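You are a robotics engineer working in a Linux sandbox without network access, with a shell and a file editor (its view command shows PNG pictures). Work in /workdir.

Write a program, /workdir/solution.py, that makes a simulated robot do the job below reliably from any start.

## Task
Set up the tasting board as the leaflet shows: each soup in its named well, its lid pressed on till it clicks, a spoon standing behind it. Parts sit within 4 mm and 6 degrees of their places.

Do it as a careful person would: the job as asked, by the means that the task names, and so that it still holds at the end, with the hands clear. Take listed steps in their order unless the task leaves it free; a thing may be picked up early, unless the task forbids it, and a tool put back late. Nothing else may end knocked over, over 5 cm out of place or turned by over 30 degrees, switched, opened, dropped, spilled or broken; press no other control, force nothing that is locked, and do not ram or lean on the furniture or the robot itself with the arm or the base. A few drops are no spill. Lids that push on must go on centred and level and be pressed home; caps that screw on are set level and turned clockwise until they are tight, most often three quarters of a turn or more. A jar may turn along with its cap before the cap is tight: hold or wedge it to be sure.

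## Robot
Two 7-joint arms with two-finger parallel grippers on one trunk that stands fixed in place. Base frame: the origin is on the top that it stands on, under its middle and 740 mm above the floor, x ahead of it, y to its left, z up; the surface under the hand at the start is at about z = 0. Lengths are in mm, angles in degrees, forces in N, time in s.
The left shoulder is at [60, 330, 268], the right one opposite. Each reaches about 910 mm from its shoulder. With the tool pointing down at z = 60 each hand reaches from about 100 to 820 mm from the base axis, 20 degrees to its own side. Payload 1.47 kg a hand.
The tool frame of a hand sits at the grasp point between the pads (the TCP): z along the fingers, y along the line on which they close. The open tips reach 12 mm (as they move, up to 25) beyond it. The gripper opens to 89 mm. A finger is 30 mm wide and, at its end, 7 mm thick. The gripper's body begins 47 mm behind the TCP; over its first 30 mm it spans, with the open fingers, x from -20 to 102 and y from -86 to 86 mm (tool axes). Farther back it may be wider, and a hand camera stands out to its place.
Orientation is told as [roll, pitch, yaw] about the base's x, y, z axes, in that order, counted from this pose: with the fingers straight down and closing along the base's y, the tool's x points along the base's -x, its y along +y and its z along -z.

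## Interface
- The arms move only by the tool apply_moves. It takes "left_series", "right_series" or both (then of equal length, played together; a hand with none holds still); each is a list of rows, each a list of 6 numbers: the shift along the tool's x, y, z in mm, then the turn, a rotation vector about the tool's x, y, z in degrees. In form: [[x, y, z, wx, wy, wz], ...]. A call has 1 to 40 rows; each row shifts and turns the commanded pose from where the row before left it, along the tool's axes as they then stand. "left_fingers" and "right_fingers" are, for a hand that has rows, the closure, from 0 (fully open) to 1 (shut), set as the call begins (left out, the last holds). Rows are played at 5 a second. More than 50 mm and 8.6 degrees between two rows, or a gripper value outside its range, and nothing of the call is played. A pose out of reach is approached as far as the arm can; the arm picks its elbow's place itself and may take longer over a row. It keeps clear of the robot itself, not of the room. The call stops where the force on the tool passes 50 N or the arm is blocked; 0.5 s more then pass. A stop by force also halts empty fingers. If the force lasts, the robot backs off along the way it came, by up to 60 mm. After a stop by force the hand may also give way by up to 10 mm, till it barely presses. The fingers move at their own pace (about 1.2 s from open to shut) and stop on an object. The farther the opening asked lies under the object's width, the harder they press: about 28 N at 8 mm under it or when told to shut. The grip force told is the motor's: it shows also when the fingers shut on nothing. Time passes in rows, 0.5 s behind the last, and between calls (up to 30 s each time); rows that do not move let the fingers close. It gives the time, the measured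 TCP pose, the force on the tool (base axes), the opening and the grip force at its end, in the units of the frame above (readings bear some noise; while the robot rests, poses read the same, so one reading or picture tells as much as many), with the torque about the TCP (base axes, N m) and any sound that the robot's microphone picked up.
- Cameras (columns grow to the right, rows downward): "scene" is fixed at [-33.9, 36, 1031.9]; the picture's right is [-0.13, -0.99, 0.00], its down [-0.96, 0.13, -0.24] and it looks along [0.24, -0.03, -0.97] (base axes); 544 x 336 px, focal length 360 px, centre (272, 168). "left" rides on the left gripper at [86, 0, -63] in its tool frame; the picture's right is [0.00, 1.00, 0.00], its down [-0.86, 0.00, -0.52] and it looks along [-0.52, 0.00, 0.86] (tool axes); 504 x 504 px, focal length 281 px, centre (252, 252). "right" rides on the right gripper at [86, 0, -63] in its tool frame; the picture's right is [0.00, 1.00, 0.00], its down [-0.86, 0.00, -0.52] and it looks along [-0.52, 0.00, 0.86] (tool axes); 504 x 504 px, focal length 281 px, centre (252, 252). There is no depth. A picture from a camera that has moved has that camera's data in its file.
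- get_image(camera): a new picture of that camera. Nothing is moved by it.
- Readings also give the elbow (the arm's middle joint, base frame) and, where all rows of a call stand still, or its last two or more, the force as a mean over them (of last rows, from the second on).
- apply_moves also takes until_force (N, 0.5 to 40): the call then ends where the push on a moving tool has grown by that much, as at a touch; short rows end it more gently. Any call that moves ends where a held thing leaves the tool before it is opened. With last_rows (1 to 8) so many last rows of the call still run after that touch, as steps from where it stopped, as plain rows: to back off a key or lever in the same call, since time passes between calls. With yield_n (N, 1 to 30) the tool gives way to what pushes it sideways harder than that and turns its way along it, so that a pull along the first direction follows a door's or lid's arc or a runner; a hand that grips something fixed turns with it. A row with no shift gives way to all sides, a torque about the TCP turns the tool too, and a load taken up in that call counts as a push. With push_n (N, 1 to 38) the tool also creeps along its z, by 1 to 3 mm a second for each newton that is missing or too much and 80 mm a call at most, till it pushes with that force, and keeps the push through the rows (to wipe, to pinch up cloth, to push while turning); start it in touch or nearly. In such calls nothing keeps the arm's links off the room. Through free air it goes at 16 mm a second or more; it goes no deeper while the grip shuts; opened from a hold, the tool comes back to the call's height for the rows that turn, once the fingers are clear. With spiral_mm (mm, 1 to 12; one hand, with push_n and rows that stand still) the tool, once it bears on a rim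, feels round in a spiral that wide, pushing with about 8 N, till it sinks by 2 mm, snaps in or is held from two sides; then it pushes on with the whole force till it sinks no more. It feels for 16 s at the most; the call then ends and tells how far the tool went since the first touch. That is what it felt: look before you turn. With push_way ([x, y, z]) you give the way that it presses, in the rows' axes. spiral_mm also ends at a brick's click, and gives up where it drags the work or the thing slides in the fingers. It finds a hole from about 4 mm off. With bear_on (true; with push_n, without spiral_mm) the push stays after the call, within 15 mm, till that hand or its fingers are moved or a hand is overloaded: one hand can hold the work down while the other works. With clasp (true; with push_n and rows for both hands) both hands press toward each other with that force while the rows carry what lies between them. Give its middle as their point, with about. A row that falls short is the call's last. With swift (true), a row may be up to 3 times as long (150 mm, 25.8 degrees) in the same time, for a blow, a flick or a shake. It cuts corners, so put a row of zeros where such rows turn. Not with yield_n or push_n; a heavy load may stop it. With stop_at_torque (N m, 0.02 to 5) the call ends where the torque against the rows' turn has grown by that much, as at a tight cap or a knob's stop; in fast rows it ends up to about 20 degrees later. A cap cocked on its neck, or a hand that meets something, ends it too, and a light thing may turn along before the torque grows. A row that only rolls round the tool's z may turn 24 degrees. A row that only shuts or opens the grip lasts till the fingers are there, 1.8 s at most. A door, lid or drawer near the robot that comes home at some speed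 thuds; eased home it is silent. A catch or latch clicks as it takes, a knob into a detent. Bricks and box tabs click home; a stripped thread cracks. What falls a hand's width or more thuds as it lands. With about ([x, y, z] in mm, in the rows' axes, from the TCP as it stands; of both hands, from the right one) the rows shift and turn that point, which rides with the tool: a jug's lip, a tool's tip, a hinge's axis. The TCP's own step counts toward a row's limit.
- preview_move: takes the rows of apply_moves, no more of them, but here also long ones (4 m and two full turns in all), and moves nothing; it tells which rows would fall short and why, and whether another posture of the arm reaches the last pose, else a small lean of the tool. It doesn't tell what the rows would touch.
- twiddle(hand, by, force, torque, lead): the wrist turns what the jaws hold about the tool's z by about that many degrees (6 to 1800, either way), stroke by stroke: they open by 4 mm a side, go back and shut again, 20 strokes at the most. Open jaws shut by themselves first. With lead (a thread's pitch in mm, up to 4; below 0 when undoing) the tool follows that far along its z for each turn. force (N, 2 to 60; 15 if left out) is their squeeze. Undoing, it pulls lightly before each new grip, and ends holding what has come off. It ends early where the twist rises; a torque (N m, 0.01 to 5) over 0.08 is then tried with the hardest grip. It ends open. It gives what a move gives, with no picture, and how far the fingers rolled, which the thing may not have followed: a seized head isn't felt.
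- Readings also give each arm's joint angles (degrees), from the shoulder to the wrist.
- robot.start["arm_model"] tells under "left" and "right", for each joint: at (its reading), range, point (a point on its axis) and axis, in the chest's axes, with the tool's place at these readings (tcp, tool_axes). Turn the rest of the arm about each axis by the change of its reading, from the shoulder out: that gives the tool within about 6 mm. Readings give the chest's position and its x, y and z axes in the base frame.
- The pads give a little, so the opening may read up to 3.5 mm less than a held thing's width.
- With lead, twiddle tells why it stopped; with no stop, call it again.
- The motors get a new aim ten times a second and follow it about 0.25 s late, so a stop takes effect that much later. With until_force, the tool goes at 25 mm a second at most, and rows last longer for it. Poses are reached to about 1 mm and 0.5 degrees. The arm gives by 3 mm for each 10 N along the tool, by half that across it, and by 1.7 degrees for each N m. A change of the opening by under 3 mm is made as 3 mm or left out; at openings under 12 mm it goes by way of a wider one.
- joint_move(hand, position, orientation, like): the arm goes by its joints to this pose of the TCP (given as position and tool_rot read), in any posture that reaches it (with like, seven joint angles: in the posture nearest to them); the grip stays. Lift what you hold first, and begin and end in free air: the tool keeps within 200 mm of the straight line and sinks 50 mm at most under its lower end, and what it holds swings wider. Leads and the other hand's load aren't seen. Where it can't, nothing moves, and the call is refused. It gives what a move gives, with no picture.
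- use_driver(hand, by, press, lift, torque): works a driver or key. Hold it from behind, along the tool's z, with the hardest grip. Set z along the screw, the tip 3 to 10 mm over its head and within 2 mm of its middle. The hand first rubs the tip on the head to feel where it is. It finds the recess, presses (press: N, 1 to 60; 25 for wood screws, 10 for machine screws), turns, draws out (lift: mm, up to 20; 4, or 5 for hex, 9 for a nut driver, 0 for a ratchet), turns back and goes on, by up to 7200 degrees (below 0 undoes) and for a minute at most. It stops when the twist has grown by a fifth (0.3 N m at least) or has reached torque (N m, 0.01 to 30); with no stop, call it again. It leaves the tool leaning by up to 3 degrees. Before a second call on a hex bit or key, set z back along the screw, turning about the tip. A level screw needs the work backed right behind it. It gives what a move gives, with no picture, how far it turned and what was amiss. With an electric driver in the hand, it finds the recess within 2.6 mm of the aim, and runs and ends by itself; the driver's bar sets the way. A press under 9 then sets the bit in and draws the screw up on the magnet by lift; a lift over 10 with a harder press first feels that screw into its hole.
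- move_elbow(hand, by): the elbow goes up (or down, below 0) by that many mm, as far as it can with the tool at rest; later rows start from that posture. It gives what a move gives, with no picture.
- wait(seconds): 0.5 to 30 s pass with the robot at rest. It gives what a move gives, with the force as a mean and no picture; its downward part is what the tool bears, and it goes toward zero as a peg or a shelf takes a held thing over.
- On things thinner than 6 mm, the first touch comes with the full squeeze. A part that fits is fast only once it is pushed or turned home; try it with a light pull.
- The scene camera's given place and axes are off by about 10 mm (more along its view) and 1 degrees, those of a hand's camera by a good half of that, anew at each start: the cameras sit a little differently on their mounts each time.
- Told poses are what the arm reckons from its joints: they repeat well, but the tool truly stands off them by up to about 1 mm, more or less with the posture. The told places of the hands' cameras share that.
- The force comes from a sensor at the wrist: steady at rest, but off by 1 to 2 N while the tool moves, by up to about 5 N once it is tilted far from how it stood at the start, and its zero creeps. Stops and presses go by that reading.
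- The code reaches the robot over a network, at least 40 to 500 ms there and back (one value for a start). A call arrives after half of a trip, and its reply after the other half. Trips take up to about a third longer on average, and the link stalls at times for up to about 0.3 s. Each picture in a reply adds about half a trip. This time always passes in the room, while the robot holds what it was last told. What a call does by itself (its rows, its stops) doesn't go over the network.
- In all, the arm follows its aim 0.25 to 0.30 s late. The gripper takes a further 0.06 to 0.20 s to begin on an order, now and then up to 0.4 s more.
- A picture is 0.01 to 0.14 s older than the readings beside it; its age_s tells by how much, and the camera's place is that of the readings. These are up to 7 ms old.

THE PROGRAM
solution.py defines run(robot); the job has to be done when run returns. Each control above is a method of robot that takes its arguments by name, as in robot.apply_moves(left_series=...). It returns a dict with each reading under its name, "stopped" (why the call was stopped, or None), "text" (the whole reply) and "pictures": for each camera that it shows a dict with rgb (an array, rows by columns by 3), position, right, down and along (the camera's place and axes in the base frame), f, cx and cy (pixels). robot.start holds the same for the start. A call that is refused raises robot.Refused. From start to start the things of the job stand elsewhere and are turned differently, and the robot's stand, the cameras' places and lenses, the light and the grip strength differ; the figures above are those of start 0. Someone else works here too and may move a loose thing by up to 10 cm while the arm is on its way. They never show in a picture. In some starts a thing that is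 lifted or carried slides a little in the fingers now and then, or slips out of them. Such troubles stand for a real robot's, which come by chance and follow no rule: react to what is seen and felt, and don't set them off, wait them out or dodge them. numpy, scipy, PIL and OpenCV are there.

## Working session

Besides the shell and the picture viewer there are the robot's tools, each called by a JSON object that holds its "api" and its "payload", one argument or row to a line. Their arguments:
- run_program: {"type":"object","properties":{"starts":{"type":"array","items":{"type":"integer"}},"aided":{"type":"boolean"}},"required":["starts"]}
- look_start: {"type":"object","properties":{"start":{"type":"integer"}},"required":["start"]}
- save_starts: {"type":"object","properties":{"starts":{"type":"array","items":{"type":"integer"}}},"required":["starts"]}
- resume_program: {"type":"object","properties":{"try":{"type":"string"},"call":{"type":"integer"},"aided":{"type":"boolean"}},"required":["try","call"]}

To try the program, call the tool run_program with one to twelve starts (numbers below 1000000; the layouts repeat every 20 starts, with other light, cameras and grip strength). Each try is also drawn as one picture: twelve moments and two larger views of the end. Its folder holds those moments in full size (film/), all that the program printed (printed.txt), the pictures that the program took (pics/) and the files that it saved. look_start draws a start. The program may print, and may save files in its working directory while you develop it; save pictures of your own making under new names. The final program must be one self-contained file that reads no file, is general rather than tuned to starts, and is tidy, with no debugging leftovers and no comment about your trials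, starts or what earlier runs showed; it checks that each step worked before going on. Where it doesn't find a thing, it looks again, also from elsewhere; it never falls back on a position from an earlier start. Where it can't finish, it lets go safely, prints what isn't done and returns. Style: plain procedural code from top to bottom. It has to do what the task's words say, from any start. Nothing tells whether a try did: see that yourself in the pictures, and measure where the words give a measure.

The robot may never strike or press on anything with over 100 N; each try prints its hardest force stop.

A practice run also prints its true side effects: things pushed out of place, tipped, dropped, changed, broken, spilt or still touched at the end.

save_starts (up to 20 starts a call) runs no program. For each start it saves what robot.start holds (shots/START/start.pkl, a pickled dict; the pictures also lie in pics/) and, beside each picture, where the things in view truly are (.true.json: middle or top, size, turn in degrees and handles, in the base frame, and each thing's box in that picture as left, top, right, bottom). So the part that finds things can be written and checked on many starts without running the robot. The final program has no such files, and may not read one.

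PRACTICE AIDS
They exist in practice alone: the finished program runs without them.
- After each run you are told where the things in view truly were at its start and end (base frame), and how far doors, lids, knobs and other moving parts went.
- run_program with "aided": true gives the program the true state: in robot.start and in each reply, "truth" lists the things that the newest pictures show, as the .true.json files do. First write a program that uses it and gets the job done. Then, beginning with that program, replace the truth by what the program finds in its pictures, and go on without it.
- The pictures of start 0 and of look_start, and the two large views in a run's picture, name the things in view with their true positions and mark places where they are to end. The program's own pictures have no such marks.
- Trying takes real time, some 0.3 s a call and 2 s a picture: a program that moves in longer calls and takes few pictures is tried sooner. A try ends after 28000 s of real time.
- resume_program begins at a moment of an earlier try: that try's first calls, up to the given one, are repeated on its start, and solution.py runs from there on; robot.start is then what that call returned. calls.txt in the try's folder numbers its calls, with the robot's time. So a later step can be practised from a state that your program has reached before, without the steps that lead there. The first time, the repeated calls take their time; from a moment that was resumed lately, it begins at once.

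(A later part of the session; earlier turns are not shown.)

```bash
cd /workdir && cat src/c_stray.py src/d_plan.py
```

```text
# ---------------------------------------------------------------- finding a thing that has fallen

# Per kind: the height of its middle over its marked point, its edges, and points inside it.
SHAPES = {
    "cup": (-18, np.vstack([loop(24.8, 24.8, 0, count=36), loop(18, 18, -44, count=12)]),
            np.vstack([loop(17, 17, -10, count=6), loop(12, 12, -34, count=6)])[:, 0]),
    "lid": (0, np.vstack([loop(28.4, 28.4, 0), loop(28.4, 28.4, -7.4), loop(18.2, 18.2, 10.6, count=14)]),
            np.vstack([loop(25, 25, -3, count=10), loop(12, 12, 8, count=3), loop(0, 0, -3, count=1)])[:, 0]),
    "spoon": (45, np.vstack([loop(9.5, 15, BOWL_MIDDLE, 2), [[(0, y, z), (0, y, z + 1)] for y in (-3, 3) for z in range(3, 60, 5)]]),
              np.vstack([loop(6, 11, BOWL_MIDDLE, 2, 6)[:, 0], [(0, 0, z) for z in (2, 4, 20, 40, 55)]])),
}


def evidence(view, kind, soup):
    """Three layers: the edges in the picture with their direction (as twice its angle, in two
    parts), and how much the colour is like that of the thing."""
    light = np.log(cv2.GaussianBlur(view["rgb"], (0, 0), 0.7) / np.float32(white[view["hand"]]) + 0.03)
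    down, right = np.gradient(light, axis=(0, 1))
    slopes = right + 1j * down
    edges = (slopes ** 2).sum(axis=2) / ((np.abs(slopes) ** 2).sum(axis=2) + 0.004)
    tint = light[..., ::2] - light[..., 1:2]
    if kind == "cup":
        wood = np.median(np.vstack([tint[np.linalg.norm(tint - WOOD_TINT, axis=2) < 0.12], WOOD_TINT]), axis=0)
        *way, least = SOUP_TINTS[soup]
        like = np.clip(((tint - wood) @ way - least) / 0.06, 0, 1) * np.clip((-0.4 - light[..., 1]) / 0.2, soup != DARK_SOUP, 1)
    elif kind == "lid":
        like = np.clip(2.5 - np.linalg.norm(tint - [-0.02, 0.03], axis=2) / 0.08, 0, 1) * np.clip((light[..., 1] + 1.1) / 0.2, 0, 1)
    else:
        like = np.clip(view["orange"] / 40, 0, 1)
    return np.dstack([edges.real, edges.imag, like]).astype(np.float32) * view["free"][..., None]


def clearance(points, margin):
    """How high these points are over the table, the board or what sits in its wells, all taken
    to be wider by the margin."""
    local = (points - world["board"][:3]) @ turned(world["board"])
    ground = BOARD_TOP * over_board(points, margin)
    for y in WELL_YS:
        off = np.hypot(local[..., 0], local[..., 1] - y)
        ground[off < 20.7 - margin] = 9
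        for kind, top in (("cup", 53), ("lid", 63)):
            if (kind, y) in world["done"]:
                ground[off < KINDS[kind]["radius"] + margin] = top
    return points[..., 2] - ground


def support(views, layers, kind, poses):
    """How well the pictures bear out the thing's edges and colour, with its middle at these poses."""
    middle, edges, inside = SHAPES[kind]
    points = (np.vstack([edges[:, 0], edges[:, 1], inside]) - [0, 0, middle]) @ turned(poses).transpose(0, 2, 1) + poses[:, None, :3]
    count, length, scores = len(edges), np.linalg.norm(edges[:, 1] - edges[:, 0], axis=1), []
    for view, layer in zip(views, layers):
        pixels = project(view, points).astype(np.float32)
        values = cv2.remap(layer, pixels, None, cv2.INTER_LINEAR)
        scale = np.linalg.norm(poses[:, :3] - view["told place"], axis=1, keepdims=True) / view["f"] / length
        along = (pixels[:, count:2 * count] - pixels[:, :count]) @ [1, 1j] * scale + 1e-6
        fits = -((values[:, :count, :2] @ [1, -1j]) * along ** 2).real / np.maximum(np.abs(along), np.abs(along) ** 2)
        scores.append((0.3 + fits.mean(axis=1)) * values[:, 2 * count:, 2].mean(axis=1))
    lowest = clearance(points, -5).min(axis=1)
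    return np.mean(scores, axis=0) - np.clip(0.03 * (np.abs(lowest - 2) - 5), 0, 0.3)


def settle(views, layers, kind, middle):
    """The pose with its middle near that point that fits the pictures best, and how well it does.
    Poses are tried at random, and the best of them are varied less and less."""
    rng, best = np.random.default_rng(0), np.tile(np.r_[middle, 0, 0, 0], (400, 1))
    for spread, keep in ((7, 200), (4, 100), (3, 60), (2, 40), (1.5, 20), (1, 10), (0.6, 10), (0.3, 1)):
        trials = np.repeat(best, 20, axis=0)
        trials += rng.normal(size=trials.shape) * spread * np.repeat([1, 0.025 if kind == "spoon" else 0.05], 3)
        trials[:, 3:] /= np.linalg.norm(trials[:, 3:], axis=1, keepdims=True)
        poses = np.c_[trials[:, :3], np.degrees(np.arccos(trials[:, 5])), np.degrees(np.arctan2(trials[:, 4], trials[:, 3]))]
        scores = support(views, [cv2.GaussianBlur(layer, (0, 0), 0.7 + 0.5 * spread) for layer in layers], kind, poses)
        best = trials[np.argsort(-scores)[:keep]]
    return poses[scores.argmax()], scores.max()


def locate(views, kind, soup, around, reach, others):
    """The middle and turn of a thing that may lie any way round within reach of a point, apart
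    from the middles of the others, and how well the pictures bear that out."""
    layers, ticks = [evidence(view, kind, soup) for view in views], np.arange(-reach, reach + 1, 4)
    middles = np.array(list(product(around[0] + ticks, around[1] + ticks, range(3, 45 if kind == "spoon" else 66, 4))))
    likeness = np.mean([values_at(cv2.GaussianBlur(layer[..., 2], (0, 0), 3 if kind == "spoon" else 12), project(view, middles))
                        for view, layer in zip(views, layers)], axis=0)
    likeness[(np.abs(clearance(middles, -5) - 18) > 20) | ((middles - world["leaflet"][:3]) @ turned(world["leaflet"])[:, 0] > 10)] = 0
    if world["block"] is not None:
        likeness[np.abs((middles - world["block"][:3]) @ turned(world["block"]) / [22, 85, 99]).max(axis=1) < 1] = 0
    for x, y, radius, _ in fixtures():
        likeness[np.hypot(middles[:, 0] - x, middles[:, 1] - y) < radius + 20] = 0
    apart = 40 if kind == "cup" else 20
    for other in others:
        likeness[np.linalg.norm(middles - other, axis=1) < apart + 8] = 0
    found = [(None, 0)]
    for _ in range(6 if reach > 50 else 2):
        middle = middles[likeness.argmax()]
        likeness[np.linalg.norm(middles - middle, axis=1) < 30] = 0
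        pose, score = settle(views, layers, kind, middle)
        free = all(gap(pose, post) > post[2] + 15 for post in fixtures())
        if free and all(np.linalg.norm(pose[:3] - other) > apart for other in others):
            found.append((pose, score))
    note("located", *max(found, key=lambda pair: pair[1]))
    return max(found, key=lambda pair: pair[1])


# ---------------------------------------------------------------- choosing grips and ways

def fixtures():
    """The robot's stands, the side wall and the stock at the back, as upright posts (x, y, radius, height)."""
    middle = world["middle"]
    posts = [(*shoulder[:2], 55, 500) for shoulder in SHOULDER.values()] + [(15, 0, 55, 500)]
    posts += [(x, middle[1] + TABLE_HALF + 100, 100, 500) for x in range(0, 800, 50)]
    return posts + [(middle[0] + TABLE_BACK + 50, middle[1] + y, 50, 120) for y in range(-TABLE_HALF, TABLE_HALF, 40)]


def obstacles():
    """All that stands on the table, as such posts."""
    posts = fixtures()
    posts += [(*placed(world["leaflet"], [x, y, 0])[:2], 12, 1.75 * x + 10)
              for x in range(10, 170, 20) for y in range(-200, 201, 20)]
    posts += [(*on_board(x, y, 0)[:2], 18, BOARD_TOP) for x in (-47, 47) for y in range(-150, 151, 25)]
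    posts += [(*cup[:2], 26, cup[2] + 1) for cup in world["cups"].values()]
    posts += [(*lid[:2], 28, lid[2] + 7) for lid in world["lids"]]
    for kind, y in world["done"]:
        posts.append((*target_of(kind, y)[:2], *{"cup": (26, 54), "lid": (28, 63), "spoon": (9, 100)}[kind]))
    if world["block"] is not None:
        posts += [(*in_block(y)[:2], 26, BLOCK_TOP) for y in BLOCK_YS] + [(*in_block(y)[:2], 9, 97) for y in world["spoons"]]
    return np.array(posts, float)


def target_of(kind, y):
    return on_board(HOLE_X if kind == "spoon" else 0, y, KINDS[kind]["to"])


def hand_points(width, back):
    """Points all over the hand, up to that far behind the TCP, in tool axes."""
    points = np.vstack([list(product(*(np.linspace(low, high, int((high - low) / 28) + 2) for low, high in box.T)))
                        for box in hand_boxes(width)])
    return points[points[:, 2] > -back]


def with_hand(poses, points):
    return np.einsum("nij,pj->npi", tool_axes(poses), points) + poses[:, None, :3]


def tightness(poses, width, spot=None):
    """A cost for how near the hand at each pose comes to all but the thing at the spot."""
    points, posts = with_hand(poses, hand_points(width, 200)), obstacles()
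    if spot is not None:
        distances = np.hypot(*(posts[:, :2] - spot[:2]).T)
        posts = posts[(distances > 12) & (distances < 300)]
    least = np.full(len(poses), 30.0)
    for x, y, radius, height in posts:
        beside, over = np.hypot(points[..., 0] - x, points[..., 1] - y) - radius, points[..., 2] - height
        least = np.minimum(least, np.maximum(beside, over).min(axis=1))
    return 0.1 * (30 - least) ** 2


def folding(hand, poses):
    """A cost for how tightly the arm folds on its way down to each pose."""
    span = np.minimum(arm_span(hand, poses), arm_span(hand, raised(poses, 55)))
    return 2 * np.maximum(165 - span, 0) if hand == "left" else 0.5 * np.maximum(150 - span, 0)


def mistrust(poses):
    """A cost for poses like those in which a grip has failed."""
    return sum(25 * (np.abs(poses - missed) < [20, 20, 20, 3, 14]).all(axis=1) for missed in world["missed"])


def grip_poses(kind, spot, pitch, yaws):
    """Poses of the hand with a thing at that spot between its fingers."""
    poses = np.array([[*spot[:2], spot[2] + KINDS[kind]["above"], pitch, yaw] for yaw in yaws])
    if kind == "lid":
        poses[:, 2] += 14 * abs(np.sin(np.radians(pitch))) - 24 * (1 - np.cos(np.radians(pitch)))
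        poses[:, :3] -= 14 * tool_axes(poses)[..., 2] * [1, 1, 0]
    return poses


def ranked_grips(kind, spots, target):
    """Ways to take one of the things at these spots to the target, the best first: the hand, the
    spot, and the hand's poses at both ends. Upright is best; near a shoulder the hand has to lean."""
    grips, usual = [], "left" if kind == "cup" else "right"
    pitches = {"cup": (0, -8, -16, -24, -32, 12), "lid": (0, -6, -12, -18), "spoon": (0, 10, 20, -10)}[kind]
    turns = np.arange(-360, 361, 180.0) + 90 if kind == "spoon" else np.arange(-360, 361, 15.0)
    for pitch, hand, spot in product(pitches, SIDE, spots):
        picks, puts = (grip_poses(kind, end, pitch, turns + (kind == "spoon") * end[4]) for end in (spot, target))
        picks = picks[within_reach(hand, picks) & within_reach(hand, raised(picks, 70))]
        puts = puts[within_reach(hand, puts) & within_reach(hand, raised(puts, 60))
                    & (within_reach(hand, puts * [1, 1, 1, 0, 1]) | (kind != "lid"))]
        if not len(picks) or not len(puts):
            continue
        pick_costs, put_costs = (tightness(poses, KINDS[kind]["open"], end) + 0.02 * np.abs(winding(hand, poses) - 140)
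                                 for poses, end in ((picks, spot), (puts, target)))
        pick_costs += folding(hand, picks) + mistrust(picks)
        swing = puts[None, :, 4] - picks[:, None, 4]
        costs = abs(pitch) + 20 * (hand != usual) + pick_costs[:, None] + put_costs + 0.03 * np.abs(swing)
        if kind == "spoon":
            costs[np.cos(np.radians(swing - target[4] + spot[4])) < 0] = np.inf
        grips += [(row.min(), hand, spot, pick, puts[row.argmin()]) for pick, row in zip(picks, costs) if row.min() < np.inf]
    return [grip[1:] for grip in sorted(grips, key=lambda grip: grip[0])]


def choose_grip(robot, kind, spots, target):
    """The best grip that the arm can really get to and carry through."""
    grips = ranked_grips(kind, spots, target)
    for count, allowed in ((8, EASY), (40, EASY), (100, CRAMPED)):
        for hand, spot, pick, put in grips[:count]:
            park(robot, OTHER[hand])
            way = way_between(aim[hand][0], raised(pick, 55), 150) + [pick] + way_between(pick, put, 120)
            if can_follow(robot, hand, way, allowed):
                return hand, spot, pick, put
        for hand in SIDE:
            park(robot, hand)
    raise Stuck(f"no hand can take the {kind} to its place")


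def low_ways(hand, kind, held, end):
    """Ways for the held thing to the end pose, the best first. They keep it low and over bare
    table, where a fall does least harm, and pass over other things only if need be."""
    start, size, posts = aim[hand][0], KINDS[kind], obstacles()
    underside = held + [0, 0, -size["depth"]] @ tool_axes(end)
    points = np.vstack([underside, hand_points(size["width"], 50)])
    margins, headroom = np.vstack([[size["radius"] + 10, SLIDE_ROOM]] + [[13, 9]] * (len(points) - 1)).T[..., None]
    low, high = np.minimum(start, end)[:2] - 100, np.maximum(start, end)[:2] + 101
    posts = posts[(posts[:, 3] < 200) & (posts[:, :2] > low - 140).all(axis=1) & (posts[:, :2] < high + 140).all(axis=1)]
    ways = []
    for via in product(np.arange(low[0], high[0], 45), np.arange(low[1], high[1], 45)):
        first, second = gap(start, via), gap(via, end)
        corners = np.array([start, np.r_[via, 0, start[3:] + (end - start)[3:] * first / (first + second)], end])
        marks = np.linspace(0, first + second, int(max((first + second) / 16, abs(end[4] - start[4]) / 7)) + 2)
        poses = np.array([np.interp(marks, [0, first, first + second], part) for part in corners.T]).T * [1, 1, 0, 1, 1]
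        spread = with_hand(poses, points)
        near = np.hypot(spread[..., :1] - posts[:, 0], spread[..., 1:2] - posts[:, 1]) < posts[:, 2] + margins
        floor = CARRY_HEIGHT - spread[:, 0, 2]
        needs = np.clip(np.where(near, posts[:, 3] + headroom - spread[..., 2:], 0).max(axis=(1, 2)), floor, floor + 100)
        poses[:, 2] = (needs - 1.5 * np.maximum(np.abs(marks - marks[:, None]) - 20, 0)).max(axis=1)
        if within_reach(hand, poses[2:-2]).all():
            risk = 1 + (poses[:, 2] - floor) / 10 + 3 * over_board(spread[:, 0], 30)
            ways.append((risk.mean() * (first + second), np.vstack([poses, end])))
    return [way for _, way in sorted(ways, key=lambda way: way[0])]


def roomiest(robot, hand, poses, costs, width, spot=None):
    """Of these poses, the one that the arm can come down to with most room at least cost, or None."""
    usable = np.flatnonzero(within_reach(hand, poses) & within_reach(hand, raised(poses, 60)))
    costs = costs + folding(hand, poses) + mistrust(poses)
    usable = usable[np.argsort(costs[usable])[:200]]
    usable = usable[np.argsort(costs[usable] + tightness(poses[usable], width, spot))]
    for count, allowed in TRIALS:
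        for pose in poses[usable[:count]]:
            if can_follow(robot, hand, way_between(aim[hand][0], pose, 170), allowed):
                return pose
    return None


def free_places(hand, pitch):
    """Poses at that pitch with the hand down on the bare table in front, and what each costs."""
    spots = np.array([(x, world["middle"][1] + y, 0, pitch, 0) for x in range(170, 460, 35) for y in range(-420, 421, 40)], float)
    spots[:, 2] -= with_hand(spots[:1], hand_points(0, 200))[..., 2].min()
    posts = obstacles()
    room = (np.linalg.norm(spots[:, None, :2] - posts[:, :2], axis=2) - posts[:, 2]).min(axis=1) * ~over_board(spots)
    best = np.argsort(-room)[:max(10, (room > 60).sum())]
    poses = np.array([np.r_[spot[:4], bearing(hand, spot) + SIDE[hand] * turn] for spot in spots[best] for turn in range(60, 301, 30)])
    way, out = (np.linalg.norm(poses[:, :2] - place[:2], axis=1) for place in (aim[hand][0], SHOULDER[hand]))
    costs = 0.05 * way + 0.3 * np.maximum(300 - out, 0) + 0.05 * np.abs(winding(hand, poses) - 180)
    return poses, costs + np.repeat(np.maximum(100 - room[best], 0), 9)


def nearer_hand(spot):
    return "left" if spot[1] > 0 else "right"


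def fallen_grips(kind, thing, target):
    """Ways to take a fallen thing across its axis, the best first: the hand, its pose, the pitch
    at which it would then hold the thing upright, and whether it could go straight on to the target.
    Near the ground the pads take the thing with a corner."""
    grips, width = [], 2 * KINDS[kind]["radius"]
    turns = np.array([(0, 0, 0, pitch, thing[4] + turn) for pitch in range(-30, 71, 10) for turn in range(-540, 541, 10)])
    turns = turns[np.abs(tool_axes(turns)[..., 1] @ turned(thing)[:, 2]) < (0.1 if kind == "spoon" else 0.27)]
    axes = tool_axes(turns)
    up = turned(thing)[:, 2] @ axes
    upright = np.degrees(np.arctan2(up[:, 0], -up[:, 2]))
    corner = np.einsum("nij,nj->ni", axes, np.outer(np.sign(turns[:, 3]), [-15, 0, 0]) + [0, 0, 15])
    points = np.vstack([hand_points(width, 200), hand_points(width + 16, 200)])
    for rank, along in enumerate(FALLEN_GRIPS[kind]):
        poses = np.c_[placed(thing, [0, 0, along]) - (points[:, 2].max() - 15) * axes[..., 2], turns[:, 3:]]
        part = clearance(with_hand(poses, points[points[:, 2] > 0]), 1).min(axis=1) / corner[:, 2]
        poses[:, :3] -= np.clip(part, 0.3, 0.85 if kind == "spoon" else 0.6)[:, None] * corner
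        costs = 0.5 * tightness(poses, width + 16, thing) + 0.2 * np.abs(poses[:, 3]) + 60 * np.abs(up[:, 1]) + 5 * rank
        costs += 20 * np.clip(-1.5 - clearance(with_hand(poses, points), 1).min(axis=1), 0, 10) + mistrust(poses)
        if kind != "spoon":
            costs += 0.2 * np.abs(upright) + 2 * np.abs(upright - np.clip(upright, *PUT_PITCHES[kind]))
        for hand in SIDE:
            usable = within_reach(hand, poses) & within_reach(hand, raised(poses, 90))
            extra = 0.03 * np.abs(winding(hand, poses) - 180) + 0.02 * gap(thing, SHOULDER[hand]) + folding(hand, poses)
            direct = (kind == "spoon" and rank == 0 and hand == nearer_hand(target)) & (np.abs(upright) < 33)
            grips += [(costs[n] + extra[n] - 60 * direct[n], hand, poses[n], upright[n], direct[n]) for n in np.flatnonzero(usable)]
    return [grip[1:] for grip in sorted(grips, key=lambda grip: grip[0])]


def choose_fallen_grip(robot, kind, thing, target):
    """The best grip on a fallen thing that the arm can really get to."""
    grips = fallen_grips(kind, thing, target)
    for count, allowed in TRIALS[1:]:
        for hand, pick, upright, direct in grips[:count]:
            park(robot, OTHER[hand])
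            if can_follow(robot, hand, way_between(aim[hand][0], raised(pick, 70), 150) + [pick], allowed):
                return hand, pick, upright, direct
        for hand in SIDE:
            park(robot, hand)
    raise Stuck(f"no hand can get at the fallen {kind}")
```

```bash
cd /workdir && sed -n 1,300p src/e_job.py
```

```text
# ---------------------------------------------------------------- getting to know the table

def read_labels(view):
    """Sets the camera's white from the label strip and reads which soup each well is for."""
    margins = [(x, y, 0.4) for x in (-56.7, -31.3) for y in range(-150, 151, 10)]
    paper = colour_at(view, placed(world["board"], margins))
    bars = [colour_at(view, placed(world["board"], [(-36.5, y + along, 0.4) for along in range(-30, 31, 5)])) for y in WELL_YS]
    if paper is not None:
        white[view["hand"]] = paper
        soups = [soup_of(view, bar, 0.7 * paper) for bar in bars if bar is not None]
        if len(set(soups)) == len(WELL_YS):
            world["soups"] = dict(zip(WELL_YS, soups))


def study_board(robot, hand, wide, board):
    """Learns from closer views of the board how the hand's camera sits, and reads the labels.
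    Tells whether it could."""
    matches = [(wide, match_edges(wide, "bare board", board, 2))]
    world["board"] = calibrate(hand, matches, board)
    for wound in (50, 130, 210, 90, 170, 250):
        yaw = bearing(hand, world["board"]) + SIDE[hand] * wound
        pose = np.r_[on_board(-30, SIDE[hand] * 20, 0)[:2] + 40 * turned([0, 0, 0, 0, yaw])[:2, 0], 140, 0, yaw]
        travel(robot, hand, pose, 140)
        view = look(robot, hand)
        board = find_board(view, "bare board", world["board"], 30)
        if board is not None:
            matches.append((view, match_edges(view, "bare board", board, 2)))
            world["board"] = calibrate(hand, matches, board)
        if len(matches) >= 4:
            for view, _ in matches[::-1]:
                read_labels(view)
            if "soups" in world:
                return True
    return False


def meet_board(robot, hand):
    """Finds the board and the leaflet from above, trying one place after another."""
    for x, y in ((370, 50), (340, -90), (340, 190), (280, 50)):
        pose = np.array([x, y, 310, 0, 0.0])
        pose[4] = SIDE[hand] * max(0, 45 - winding(hand, pose))
        travel(robot, hand, pose, 310)
        mount[hand] = np.zeros(6)
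        wide = look(robot, hand)
        board = find_board(wide, "bare board", pose, 260)
        if board is not None and "soups" not in world:
            world["middle"] = board[:2]
        if board is not None and study_board(robot, hand, wide, board):
            break
    else:
        raise Stuck("the board and its labels cannot be made out")
    world.setdefault("leaflet", on_board(120, 0, 0))
    for pose, _ in search(wide, "leaflet", world["leaflet"], 90, np.arange(-16, 17, 2.0), 3, 6, least=0.9)[:1]:
        world["leaflet"] = pose


def views_round(robot, hand, spot, height):
    """Pictures of a spot from all round it, one after another."""
    middle = world["middle"]
    over = np.array([np.clip(spot[0], 230, middle[0] + 70), np.clip(spot[1] - middle[1], -400, 400) + middle[1], height, 0, 0])
    for turn in (55, 140, 225, 305)[::1 if winding(hand, aim[hand][0]) < 180 else -1]:
        over[4] = bearing(hand, over) + SIDE[hand] * turn
        if within_reach(hand, over) and not travel(robot, hand, over.copy(), height, width=FULL_WIDTH):
            yield look(robot, hand)


def follow_board(robot, hand):
    """Looks whether the board has been shifted, and notes where it now is."""
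    for view in views_round(robot, hand, world["board"], 220):
        board = find_board(view, "board", world["board"], 150)
        if board is not None:
            board, share = fit(view, "board", at_height(board, BOARD_TOP), (5, 5, 0, 0, 2))
            note("BOARD", board - world["board"], share)
            if share > 0.6:
                if gap(board, world["board"]) > 4 or abs(board[4] - world["board"][4]) > 1.5:
                    world["board"] = board
                return


def survey(robot, hand, enough, least=1):
    """Looks over the hand's side of the table from one place after another, till enough is known."""
    side, (x, y) = SIDE[hand], world["middle"]
    spots = [(340, 60, 300, 150), (380, 200, 300, 90), (350, 340, 300, 140), (x + 40, 280, 280, 50),
             (x, 60, 280, 20), (290, -40, 250, 190), (290, 180, 220, 200), (330, 380, 220, 90)]
    for count, (ahead, aside, height, yaw) in enumerate(spots, 1):
        pose = np.array([ahead, y + side * aside, height, 0, side * yaw])
        if not within_reach(hand, pose):
            continue
        travel(robot, hand, pose, 200, width=FULL_WIDTH)
        view = look(robot, hand)
        notice(view, pose, 380)
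        if world["block"] is None and (hand == "right" or count > least):
            world["block"] = find_block(view, pose, 330)
        if count >= least and enough():
            return True
    return False


def spots_of(kind, y):
    """Where the things lie that could serve the well at y."""
    if kind == "cup":
        return [cup for soup, cup in world["cups"].items() if soup == world["soups"][y]]
    if kind == "lid":
        return [lid for lid in world["lids"] if over_board(lid)] or world["lids"]
    return [] if world["block"] is None else [in_block(place) for place in world["spoons"]]


def remember(kind, y, spot):
    if kind == "cup":
        world["cups"][world["soups"][y]] = spot
    elif kind == "lid":
        world["lids"].append(spot)


def forget(kind, spot):
    if kind == "cup":
        world["cups"] = {soup: cup for soup, cup in world["cups"].items() if gap(cup, spot) > 25}
    elif kind == "lid":
        world["lids"] = [lid for lid in world["lids"] if gap(lid, spot) > 25]
    else:
        world["spoons"] = [y for y in world["spoons"] if gap(in_block(y), spot) > 15]


# ---------------------------------------------------------------- fetching

def sight(view, kind, spot, y):
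    """The exact pose of the thing expected at the spot, or None if it isn't there."""
    if kind == "spoon":
        place = min(BLOCK_YS, key=lambda place: gap(in_block(place), spot))
        block, share = fit(view, "block", world["block"], (4, 4, 2, 0, 2), (9, 5, 3, 2))
        world["block"] = at_height(block, BLOCK_TOP) if share > 0.6 else find_block(view, spot, 200)
        return raised(in_block(place), block[2] - BLOCK_TOP) if share > 0.6 else None
    pose, share = best_fit(view, kind, spot, NEARBY, (3, 3, 1.5, 0, 0))
    there = share > 0.55 if kind == "lid" else share > 0.42 and soup_in(view, pose) == world["soups"][y]
    if not there:
        forget(kind, spot)
    notice(view, spot, 240)
    return pose if there else None


def holds(hand, kind):
    return KINDS[kind]["shut"] + 2 < readings[hand + "_gripper_width"] < KINDS[kind]["width"] + 4


def missed(hand, pick):
    """Notes that a grip has failed, and gives what an empty hand brings back."""
    world["missed"].append(pick)
    return hand, None, None


def fetch(robot, kind, y):
    """Picks up a thing for the well at y. Returns the hand, its pose for setting the thing down
    and the thing's marked point in tool axes; the last two are None if it has got nothing."""
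    size = KINDS[kind]
    hand, spot, pick, put = choose_grip(robot, kind, spots_of(kind, y), target_of(kind, y))
    if travel(robot, hand, raised(pick, 55), 150, width=size["open"]):
        return missed(hand, pick)
    for height in (55, 35):
        if height < 55:
            move(robot, hand, [raised(pick, height)], 10)
        view = look(robot, hand)
        seen = sight(view, kind, spot, y)
        if seen is None:
            return missed(hand, pick)
        spot, pick = seen, grip_poses(kind, seen, pick[3], [pick[4] + (seen[4] - spot[4]) * (kind == "spoon")])[0]
    lower(robot, hand, pick, 4)
    grip, axes = measured(hand)
    if grip[2] < pick[2] + 4:
        set_fingers(robot, hand, size["shut"])
    if not holds(hand, kind):
        if kind == "spoon" and not spoon_in(view, at_height(spot, BLOCK_TOP)):
            forget(kind, spot)
        set_fingers(robot, hand, size["open"])
        rise(robot, hand, pick[2] + 55)
        return missed(hand, pick)
    forget(kind, spot)
    return hand, put, (spot[:3] - grip[:3]) @ axes * [1, 0, 1]


# ---------------------------------------------------------------- carrying

def pose_for(point, held, put):
    """The hand's pose, turned as put, that brings the held thing's marked point to a point."""
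    return np.r_[point[:3] - tool_axes(put) @ held, put[3:]]


def carry(robot, hand, kind, held, end):
    """Takes the held thing to the end pose; tells whether it is still in the hand."""
    for _ in range(3):
        here = aim[hand][0]
        if gap(here, end) < 25:
            way = [at_height(here, end[2]), end]
        else:
            ways = (way for way in low_ways(hand, kind, held, end)[:8] if can_follow(robot, hand, np.vstack([way[:-1:3], end])))
            way = next(ways, way_between(here, end, 150))
        if not (move(robot, hand, way[:1], 12) or move(robot, hand, way[1:] if len(way) > 1 else way)) or not holds(hand, kind):
            break
    return holds(hand, kind)


def see_held(view, kind, held, put):
    """Where the held cup or lid now sits in the fingers, and the hand's pose that levels it.
    What it covers in the picture is masked."""
    size, (pose, axes) = KINDS[kind], measured(view["hand"])
    expected = np.r_[pose[:3] + axes @ held, pose[3] - put[3], pose[4]]
    fits = [fit(view, "held " + kind, raised(expected, -down), (3, 2, 3, 5, 0), (7, 4, 3, 2)) for down in (0, 4, 8, 12)]
    fits = [(share - np.abs(thing - expected) @ [0, 0, 0.005, 0.02, 0], thing) for thing, share in fits if share > 0.5]
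    thing = max(fits, key=lambda pair: pair[0])[1] if fits else expected
    note("held", kind, (thing[:3] - expected[:3]) @ axes, thing[3], max([pair[0] for pair in fits] + [0]))
    foot = 19 if kind == "cup" else size["radius"] + 1
    hide(view, placed(thing, np.array(circle(size["radius"] + 1, 24, 1) + circle(foot, 24, 1, z=-size["depth"]))[:, :3]))
    return (thing[:3] - pose[:3]) @ axes, np.r_[put[:3], pose[3] - thing[3] if abs(thing[3]) > 2 else put[3], put[4]]


def put_aside(robot, hand, poses, costs):
    """Sets what the hand holds down on the table, in the best of these poses that it gets to."""
    width = readings[hand + "_gripper_width"]
    for _ in range(3):
        down = roomiest(robot, hand, poses, costs, width + 20)
        if down is None or not move(robot, hand, way_between(aim[hand][0], at_height(down, 115), 170), 30):
            break
        world["missed"].append(down)
        if readings[hand + "_gripper_width"] < width - 3:
            break
    if readings[hand + "_gripper_width"] > width - 3:
        lower(robot, hand, at_height(aim[hand][0], poses[0, 2]), 3)
    set_fingers(robot, hand, max(width + 22, 30))


def deliver(robot, hand, kind, y, put, held):
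    """Carries the held thing to its place and sets it there; tells whether it sits as it should."""
    mark, height = {"cup": ("well", BOARD_TOP), "lid": ("cup", KINDS["cup"]["to"]), "spoon": ("hole", BOARD_TOP)}[kind]
    for over in (38, 50, 64, 44):
        if not carry(robot, hand, kind, held, pose_for(raised(target_of(kind, y), over), held, put)):
            return False
        view = look(robot, hand)
        sits, level = (held, put) if kind == "spoon" else see_held(view, kind, held, put)
        place, share = best_fit(view, mark, at_height(target_of(kind, y), height), NEARBY, (3, 3, 1.5 * (kind != "spoon"), 0, 0))
        note("mark", place - at_height(target_of(kind, y), height), share)
        if share < 0.45:
            continue
        if kind == "spoon":
            return set_spoon(robot, hand, y, put, held, place)
        place = raised(place, KINDS[kind]["to"] - height)
        seat = pose_for(place, sits, level)
        sounds.clear()
        move(robot, hand, [raised(seat, 22)], 10)
        touched = lower(robot, hand, raised(seat, -6), 3)
        note("seat", measured(hand)[0] - seat, touched)
        if touched and measured(hand)[0][2] < seat[2] + 4:
            return leave_cup(robot, hand, y, place) if kind == "cup" else press_lid(robot, hand, place)
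        rise(robot, hand, seat[2] + 22, 10)
    put_aside(robot, hand, *free_places(hand, put[3]))
    return False


# ---------------------------------------------------------------- setting down

def leave_cup(robot, hand, y, rim):
    """Lets go of the cup; tells whether the right soup stands in the well."""
    set_fingers(robot, hand, 64)
    rise(robot, hand, rim[2] + 60)
    view = look(robot, hand)
    cup, share = best_fit(view, "cup", rim, NEARBY, (3, 3, 3, 0, 0))
    note("cup", cup - rim, share)
    return share > 0.42 and gap(cup, rim) < 3 and cup[2] < rim[2] + 5 and soup_in(view, cup) == world["soups"][y]


def lid_on(robot, hand, flange):
    """Looks from above: the lid's pose if it lies centred on its cup, else None."""
    rise(robot, hand, flange[2] + 60)
    lid, share = best_fit(look(robot, hand), "lid", flange, NEARBY, (3, 3, 3, 0, 0))
    note("lid", lid - flange, share)
    return lid if share > 0.55 and gap(lid, flange) < 2.5 and lid[2] < flange[2] + 3.5 else None


def press_lid(robot, hand, flange):
    """Lets go of the lid, sees that it is centred, and presses on its flange till it clicks. One that
    takes the full force silently and stays centred was home already."""
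    set_fingers(robot, hand, 44)
    lid = lid_on(robot, hand, flange)
    if lid is None:
        return False
    upright = np.r_[0, aim[hand][0][4]]
    if abs(aim[hand][0][3]) > 1:
        move(robot, hand, [np.r_[raised(lid, 60)[:3], upright]], 20)
        lid = best_fit(look(robot, hand), "lid", lid, NEARBY, (3, 3, 3, 0, 0))[0]
    over = np.r_[lid[:3], upright]
    move(robot, hand, [raised(over, 42)], 10)
    lower(robot, hand, raised(over, 18), 4)
    note("touch", measured(hand)[0] - over)
    touch = aim[hand][0]
    for force in (12, 20, 27, 33, 38):
        move(robot, hand, [touch], rest=5, push_n=force)
        clicked = any("snap" in sound or "click" in sound for sound in sounds)
        if clicked:
            break
    rise(robot, hand, touch[2] + 30, 15)
    aim[hand] = measured(hand)
    if clicked:
```

```bash
cd /workdir && sed -n 300,600p src/e_job.py; cat src/z_dev.py; cat tmp/strip.py; cat tmp/t86.py
```

```text
    if clicked:
        return True
    set_fingers(robot, hand, 60)
    return lid_on(robot, hand, lid) is not None


def set_spoon(robot, hand, y, put, held, hole):
    """Rests the spoon's end on the board beside the hole, where the picture shows exactly how far
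    apart the two are, and then lowers it in."""
    beside = placed(hole, [-9, 0, 0])
    for _ in range(4):
        rest = pose_for(beside, held, put)
        move(robot, hand, [raised(rest, 22)], 10)
        if not lower(robot, hand, raised(rest, -8), 2.5, 2) or not holds(hand, "spoon"):
            break
        view, (touch, axes) = look(robot, hand), measured(hand)
        tip = spoon_end(view, touch[:3] + axes @ held)
        if tip is None:
            break
        hole = best_fit(view, "hole", hole, NEARBY, (3, 3, 0, 0, 0))[0]
        note("tip", (tip - touch[:3]) @ axes - held, "hole", hole[:2] - tip[:2])
        held = (tip - touch[:3]) @ axes
        entry = pose_for(hole, held, put)
        move(robot, hand, [raised(aim[hand][0], 4), raised(entry, 4)], 4)
        lower(robot, hand, raised(entry, 1.5), 2.5)
        lower(robot, hand, raised(entry, -18), 2.5, 2)
        note("seat", measured(hand)[0] - entry)
        if measured(hand)[0][2] < entry[2] - 6:
            release_spoon(robot, hand)
            rise(robot, hand, entry[2] + 42)
            return spoon_in(look(robot, hand), hole)
        rise(robot, hand, entry[2] + 22)
    if holds(hand, "spoon"):
        put_aside(robot, hand, *free_places(hand, put[3]))
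    return False


def release_spoon(robot, hand):
    """Opens in two steps, so that the pads don't flick the spoon."""
    move(robot, hand, [aim[hand][0]], width=9, rest=5)
    set_fingers(robot, hand, 26)


def turn_spoon(robot, hand, bowl, twist):
    """Takes a standing spoon by its bowl and turns that twist out of it."""
    swing = -np.clip(twist, -95, 95)
    grip = best_turn(bowl + [0, 0, 0, 0, twist], (90, 270), 36, [hand], swing)[1]
    if travel(robot, hand, raised(grip, 46), 150, width=36):
        return park(robot, hand)
    lower(robot, hand, grip, 3)
    set_fingers(robot, hand, 0)
    move(robot, hand, [aim[hand][0] + [0, 0, 0, 0, swing]], rest=2)
    release_spoon(robot, hand)


def tip_spoon(robot, hand, bowl, lean, twist):
    """Tips a leaning spoon upright with fingers that close round its bowl without gripping."""
    way = np.degrees(np.arctan2(lean[1], lean[0]))
    width = np.hypot(*turned([0, 0, 0, 0, way - twist])[:2, 0] * [5, 19]) + 2
    around = best_turn(raised(bowl, 10), (way + 90, way + 270), width + 26, [hand])[1]
    around[:2] = placed(bowl, [*-0.27 * lean, 0])[:2]
    if travel(robot, hand, raised(around, 36), 150, width=width + 26):
        return park(robot, hand)
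    lower(robot, hand, around, 3)
    set_fingers(robot, hand, width + 8)
    move(robot, hand, [aim[hand][0]], width=width, rest=5)
    set_fingers(robot, hand, width + 26)


def straighten(robot, kind, y):
    """A spoon can lean or stand turned in its hole: looks at it from above and corrects it till it
    stands true. One that is gone is set anew. Tells whether the spoon had to be touched."""
    hand = best_turn(raised(target_of(kind, y), BOWL_MIDDLE + 10), (90, 270), 36)[0]
    for count in range(16):
        if travel(robot, hand, on_board(HOLE_X, y + 80 * SIDE[hand], 150) + [0, 0, 0, 0, 90 * SIDE[hand]], 150, width=36):
            park(robot, hand)
            continue
        seen = stance_of(look(robot, hand), y)
        if seen is None:
            world["done"].remove((kind, y))
            serve(robot, kind, y)
            world["done"].append((kind, y))
            continue
        bowl, lean, twist = seen
        upright = np.hypot(*lean) < 2.9 + 0.1 * count
        note("stance", lean, twist, _tilt(y))
        if upright and abs(twist) < 3.5:
            return count > 0
        if upright or abs((twist + 90) % 180 - 90) > 20:
            turn_spoon(robot, hand, bowl, twist)
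        else:
            tip_spoon(robot, hand, bowl, lean, twist)
        rise(robot, hand, 150)
    raise Stuck("it may still lean or stand turned")


def best_turn(spot, turns, width, hands=("right", "left"), swing=0):
    """A hand, and its pose at the spot with one of these turns from the spot's yaw, that has most
    room and can swing on by that much."""
    choices = []
    for hand, pitch in product(hands, (0, 8, 16)):
        poses = np.array([[*spot[:3], pitch, spot[4] + turn + full] for turn in turns for full in range(-720, 721, 360)])
        poses = poses[within_reach(hand, poses) & within_reach(hand, raised(poses, 55) + [0, 0, 0, 0, swing])]
        if len(poses):
            costs = tightness(poses, width, spot) + pitch + 20 * hands.index(hand) + 0.01 * np.abs(poses[:, 4] - aim[hand][0][4])
            choices.append((costs.min(), hand, poses[costs.argmin()]))
    if not choices:
        raise Stuck("no hand gets there")
    return min(choices, key=lambda choice: choice[0])[1:]


# ---------------------------------------------------------------- when a thing has gone astray

def hunt(robot, kind, y, likely):
    """Looks for the thing that has gone astray, in the likely places and from the last of them
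    outward. Notes it if it stands upright; else gives its pose."""
    follow_board(robot, min(SIDE, key=lambda hand: gap(likely[0], aim[hand][0])))
    known = [target_of(kind, well) for well in WELL_YS if (kind, well) in world["done"]]
    known += list(world["cups"].values()) if kind == "cup" else spots_of(kind, y)
    others = [placed(pose, [0, 0, SHAPES[kind][0]]) for pose in known]
    places = [np.array([x, world["middle"][1] + aside]) for x in (220, world["middle"][0] + 60) for aside in range(-400, 401, 200)]
    best, best_score = None, 0.35 if kind == "cup" else 0.5
    for place in likely + sorted(places, key=lambda place: gap(place, likely[-1])):
        hands = [hand for hand in SIDE if 200 < gap(place, SHOULDER[hand]) < 620] or [nearer_hand(place)]
        hand = min(hands, key=lambda hand: gap(place, aim[hand][0]))
        views = list(views_round(robot, hand, place, 180))
        middle, score = locate(views, kind, world["soups"][y], place, 140, others) if len(views) > 1 else (None, 0)
        if score > 0.35:
            closer = list(views_round(robot, hand, middle, 135))
            middle, score = locate(closer if len(closer) > 1 else views, kind, world["soups"][y], middle, 24, others)
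        if score > best_score:
            best, best_score = middle, score
        if best_score > 0.5:
            break
        if kind == "cup":
            for view in views:
                notice(view, place, 200)
            if spots_of(kind, y):
                return None
    if best is None:
        raise Stuck(f"the {kind} that went astray cannot be found")
    thing = np.r_[placed(best, [0, 0, -SHAPES[kind][0]]), best[3:]]
    note("TRUE", _true(kind, best))
    if kind == "spoon" or thing[3] > 14:
        return thing
    remember(kind, y, thing * [1, 1, 1, thing[3] > 5, 1])
    return None


def lift_fallen(robot, kind, y, thing):
    """Picks up a fallen thing with a leaning hand, and turns the hand to right it. A cup or lid is
    then stood on the table. A spoon is kept as in fetch; if it lay where the hand couldn't lean
    enough, it is laid down again where there is room."""
    width, target = 2 * KINDS[kind]["radius"], target_of(kind, y)
    hand, pick, upright, direct = choose_fallen_grip(robot, kind, thing, target)
    note("fallen grip", hand, pick, upright)
    if travel(robot, hand, raised(pick, 70), 150, width=width + 16) or move(robot, hand, [raised(pick, 30)], 10):
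        return missed(hand, pick)
    if lower(robot, hand, raised(pick, -2), 3, 2):
        rise(robot, hand, aim[hand][0][2] + 0.8)
    gripped = aim[hand][0][2] < pick[2] + 8 and abs(set_fingers(robot, hand, width - 9) - width + 1) < 4.5
    grip, axes = measured(hand)
    if not gripped:
        set_fingers(robot, hand, width + 16)
        return missed(hand, pick)
    away = placed(thing, [0, 0, SHAPES[kind][0]])[:2] - np.array([on_board(0, well, 0)[:2] for well in WELL_YS])
    away = min(away, key=np.linalg.norm)
    move(robot, hand, [aim[hand][0] + np.r_[12 * away / np.linalg.norm(away), 20, 0, 0]], 5)
    rise(robot, hand, pick[2] + 60, 15)
    if direct:
        held, turns = (thing[:3] - grip[:3]) @ axes * [1, 0, 1], np.arange(-360, 361, 10)
        puts = np.array([pose_for(target, held, [0, 0, 0, upright, target[4] + turn]) for turn in turns])
        behind_lid = np.cos(np.radians(turns)) > 0.4
        put = roomiest(robot, hand, puts, 0.15 * np.abs((turns + 90) % 180 - 90) + 200 * behind_lid, 26, target)
        if put is not None:
            move(robot, hand, [np.r_[aim[hand][0][:2], 140, upright, pick[4]]], 20)
            return hand, put, held
    if kind == "spoon":
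        poses, costs = free_places(hand, upright - 90 * np.sign(upright))
        taker, takes = nearer_hand(target), poses * [1, 1, 0, 0, 1] + [0, 0, 22, 70, 180 * (upright > 0)]
        takes[:, 4] -= SIDE[taker] * 360 * (winding(taker, takes) // 360)
        unfit = ~within_reach(taker, takes) | (np.linalg.norm(poses[:, :2] - pick[:2], axis=1) < 40)
        put_aside(robot, hand, poses, costs + 2 * tightness(takes, 22) + 0.2 * np.abs(winding(taker, takes) - 180) + 500 * unfit)
    else:
        put_aside(robot, hand, *free_places(hand, np.clip(upright, *PUT_PITCHES[kind])))
    return hand, None, None


# ---------------------------------------------------------------- the job

def landed(robot, kind, y, fallen):
    """Whether the thing has fallen right into its place, and can stay there."""
    target = target_of(kind, y)
    if kind == "spoon":
        return fallen is not None and fallen[3] < 25 and gap(fallen, target) < 12
    if not any(np.linalg.norm((spot - target)[:3]) < 5 for spot in spots_of(kind, y)):
        return False
    hand, over = best_turn(raised(target, 60), range(0, 360, 30), 64)
    travel(robot, hand, over, 150)
    sounds.clear()
    stays = leave_cup(robot, hand, y, target) if kind == "cup" else press_lid(robot, hand, target)
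    if stays:
        forget(kind, target)
    return stays


def serve(robot, kind, y):
    """Brings one thing to its place at the well at y, trying again where a step fails."""
    fallen, target = None, target_of(kind, y)
    for _ in range(10):
        if readings["t"] > PATIENCE:
            raise Stuck("there was no time left for it")
        for hand in ("left", "right") if kind == "cup" else ("right", "left"):
            if fallen is None and not spots_of(kind, y) and (kind != "spoon" or world["block"] is None):
                survey(robot, hand, lambda: spots_of(kind, y))
        if fallen is None and not spots_of(kind, y):
            fallen = hunt(robot, kind, y, [target])
        if landed(robot, kind, y, fallen):
            return True
        hand, put, held = fetch(robot, kind, y) if fallen is None else lift_fallen(robot, kind, y, fallen)
        if put is not None and deliver(robot, hand, kind, y, put, held):
            return True
        if put is None and fallen is None:
            if not over_board(world["missed"][-1]):
                continue
            forget(kind, world["missed"][-1])
        last = aim[hand][0]
        set_fingers(robot, hand, max(readings[hand + "_gripper_width"], KINDS[kind]["open"]))
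        rise(robot, hand, 180)
        fallen = hunt(robot, kind, y, [target, last] if put is not None and gap(last, target) > 100 else [last])
    raise Stuck(f"the {kind} would not go into its place")


def let_go(robot):
    """Sets down whatever a hand still holds, and takes both hands clear."""
    for hand in SIDE:
        if readings[hand + "_gripper_force"] > 8 and readings[hand + "_gripper_width"] > 2:
            put_aside(robot, hand, *free_places(hand, aim[hand][0][3]))
        park(robot, hand)


def attempt(robot, step, kind, y):
    """Takes a step for the well at y and gives what it tells; where it fails, notes why."""
    world["faults"].pop((kind, y), None)
    try:
        return step(robot, kind, y)
    except (Stuck, robot.Refused) as why:
        note("STUCK", why)
        world["faults"][kind, y] = str(why)
        let_go(robot)
        return False


def run(robot):
    readings.update(robot.start)
    world.update(middle=np.array([370.0, 0]), cups={}, lids=[], block=None, spoons=list(BLOCK_YS), done=[], missed=[], faults={})
    for hand in SIDE:
        aim[hand], white[hand] = measured(hand), np.full(3, 220.0)
    try:
        meet_board(robot, "right")
        survey(robot, "right", lambda: len(world["lids"]) >= 4 and world["block"] is not None, least=2)
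        meet_board(robot, "left")
        survey(robot, "left", lambda: len(world["cups"]) >= 4, least=2)
    except (Stuck, robot.Refused) as why:
        print("Nothing is done:", why)
        return let_go(robot)
    for kind, _, y in product(KINDS, range(2), WELL_YS):
        if (kind, y) not in world["done"] and ("cup", y) not in world["faults"].keys() - {(kind, y)}:
            if attempt(robot, serve, kind, y):
                world["done"].append((kind, y))
    for _ in range(5):
        touched = [attempt(robot, straighten, "spoon", y) for y in WELL_YS if ("spoon", y) in world["done"]]
        if not any(touched):
            break
    let_go(robot)
    for kind, y in product(KINDS, WELL_YS):
        if (kind, y) in world["faults"] or (kind, y) not in world["done"]:
            print(f"Not done: the {kind} for the {world['soups'][y]} well:", world["faults"].get((kind, y), "its cup is missing"))


# ---- development wrapper
import pickle, time, traceback
np.set_printoptions(precision=1, suppress=True, linewidth=200)
LOG = open('log.txt', 'w')
DEV = {'n': 0, 'pic': 0, 'el': -999, 'truth': []}
def note(*a):
    print('   #', *[round(float(x), 2) if isinstance(x, (float, np.floating)) else x for x in a], file=LOG, flush=True)
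def _near(r, h):
    p = readings[h + '_position']
    T = [t for t in r.get('truth') or [] if gap(t['centre'], p) < 30 and 'board' not in t['name'] and 'block' not in t['name']]
    return ' | '.join(f"{t['name'].split()[0] if 'soup' in t['name'] else t['name'].split()[1]} d{(np.array(t['centre']) - p).round(1).tolist()} z{t['foot_top_z']} yaw{t['yaw']} tilt{t['tilt']}" for t in T)
def _tilt(y):
    return ['T%d Y%d' % (t['tilt'], t['yaw'] + 90) + str((np.array(t['centre'][:2]) - [b['centre'][:2] for b in DEV['truth'] if b['name'] == 'tasting board'][0] - [50, y]).tolist()) for t in DEV['truth'] if t['name'] == 'tasting spoon' and gap(t['centre'], target_of('spoon', y)) < 20]
def _true(kind, p):
    T = [t for t in DEV['truth'] if {'cup': 'soup', 'lid': 'lid', 'spoon': 'tasting spoon'}[kind] in t['name']]
    return [(np.array(t['centre']) - p[:3], t['tilt']) for t in sorted(T, key=lambda t: gap(t['centre'], p))[:1]]
def _load(robot):
    import json
    cfg = min(json.load(open('/workdir/tmp/resume.json')), key=lambda c: abs(c['t'] - robot.start['t']))
    DEV['cfg'] = cfg; note(cfg, robot.start['t'])
    d = pickle.load(open(cfg['pkl'], 'rb')); world.update(d['world']); world.setdefault('faults', {}); mount.update(d['mount']); white.update(d['white'])
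    readings.update(pickle.load(open('/workdir/shots/0/start.pkl', 'rb'))); readings.update(robot.start)
    for hand in SIDE: aim[hand] = measured(hand)
class Proxy:
    def __init__(s, robot): s.r = robot; s.start = robot.start; s.Refused = robot.Refused
    def __getattr__(s, name):
        def call(**k):
            if DEV['n'] > 900: raise SystemError('too many calls')
            r = getattr(s.r, name)(**k); DEV['n'] += 1
            h = k.get('hand') or k.get('camera') or ('left' if 'left_series' in k else 'right')
            if name == 'get_image':
                DEV['pic'] += 1; DEV['truth'] = r.get('truth') or []
                pickle.dump({'pic': r['pictures'][h], 'r': {a: b for a, b in readings.items() if a not in ('pictures', 'arm_model', 'truth')}, 'truth': r.get('truth'), 'mount': dict(mount), 'white': dict(white), 'world': world, 'tag': DEV.get('tag')}, open(f"{h[0]}{DEV['n']:03d}.pkl", 'wb'))
                print(DEV['n'], h[0], 'PIC', _near(r, h), file=LOG, flush=True)
            elif name == 'preview_move':
                if 'fall short' in r['text']: print(DEV['n'], h[0], 'PREVIEW', r['text'][:150], file=LOG, flush=True)
            elif h + '_position' in r:
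                DEV['el'] = max(DEV['el'], r['left_elbow'][1] - world['middle'][1])
                extra = [l[:170] for l in r['text'].split('\n') if not l.startswith(('left_', 'right_', 'chest', 't:', 'left joints', 'right joints', 'stops so', 'head'))]
                extra = ['TOUCH' if 'as much as was asked' in l else l for l in extra]
                print(DEV['n'], h[0], name[:5], {a: (round(b, 2) if isinstance(b, float) else b) for a, b in k.items() if 'series' not in a and a not in ('hand', 'position', 'orientation', 'like')} or '', r[h + '_position'], r[h + '_tool_rot'], 'F', r[h + '_ft_force'], 'w', r[h + '_gripper_width'], 'q', [round(a) for a in r[h + '_joint angles']], 't', r['t'], extra or '', file=LOG, flush=True)
            return r
        return call
def _trace(name, tag=False):
    f = globals()[name]
    def g(*a, **k):
        args = [x for x in a if isinstance(x, (str, int))]
        if tag: DEV['tag'] = (name, *args); print('==', name, *args, file=LOG, flush=True)
        t0 = time.process_time(); r = f(*a, **k)
        if not tag: note(name, *args, '->', r, 'cpu', time.process_time() - t0)
        return r
    globals()[name] = g
for _n in ('serve', 'survey', 'meet_board', 'leave_cup', 'press_lid', 'set_spoon', 'fetch', 'deliver', 'straighten', 'put_aside', 'hunt', 'lift_fallen'): _trace(_n, True)
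for _n in ('choose_grip', 'sight'): _trace(_n)
_run = run
def run(robot):
    try: _run(Proxy(robot))
    except Exception: traceback.print_exc(file=LOG); print(traceback.format_exc()[-400:])
    note('mount', mount, 'elbow-by', DEV['el'], world)
    print('elbow', round(DEV['el']), 'done', len(world['done']), world['faults'])
import re,sys
s=open('/workdir/solution.py').read()
s=''.join(l for l in s.splitlines(True) if not re.match(r'\s*note\(', l))
open('/workdir/solution.py','w').write(s.rstrip('\n')+'\n')
from off import *
import re
rows=[]
for run in sorted(glob.glob('/workdir/runs/05[0134]_*')+glob.glob('/workdir/runs/049_*')):
    L=open(run+'/log.txt').read().split('\n')
    for i,l in enumerate(L):
        if '# held cup' in l and ' PIC ' in L[i-1] and any('== deliver' in x for x in L[i-5:i]):
            w=L[i-1].split(); f=f"{run}/{w[1]}{int(w[0]):03d}.pkl"
            v=lv(f); aim.clear(); pose,axes=measured(v['hand'])
            T=[t for t in v['truth'] if 'soup' in t['name'] and gap(t['centre'],pose)<15]
            if not T: continue
            m=re.search(r'\[([^]]*)\] (\S+) (\S+)',l); d=np.array(m[1].split(),float)
            seat=[x for x in L[i:i+8] if '# seat' in x]
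            sz=float(re.search(r'\[([^]]*)\]',seat[0])[1].split()[2]) if seat else np.nan
            mk=np.array(re.search(r'\[([^]]*)\]',L[i+1])[1].split(),float)
            h=turned([0,0,0,0,pose[4]]).T
            tr=h@(np.array(T[0]['centre'])-pose[:3])
            rows.append((round(pose[3]),*(h@axes@d),float(m[2]),float(m[3]),*tr,T[0]['tilt'],sz,f))
pickle.dump(rows,open('held.pkl','wb'))
A=np.array([r[:-1] for r in rows])
for p in sorted(set(A[:,0])):
    B=A[A[:,0]==p]; print('pitch',p,len(B),'fit-exp mean',B[:,1:5].mean(0),'sd',B[:,1:5].std(0),'share',B[:,5].mean().round(2),B[:,5].min(),'truth-tcp',B[:,6:9].mean(0),B[:,6:9].std(0),'early',(B[:,10]>4).sum())
for r in rows:
    if r[10]>4 or abs(r[1])>1.5 or abs(r[4])>2 or r[9]>1: print(np.array(r[:-1]),r[-1][14:])
```

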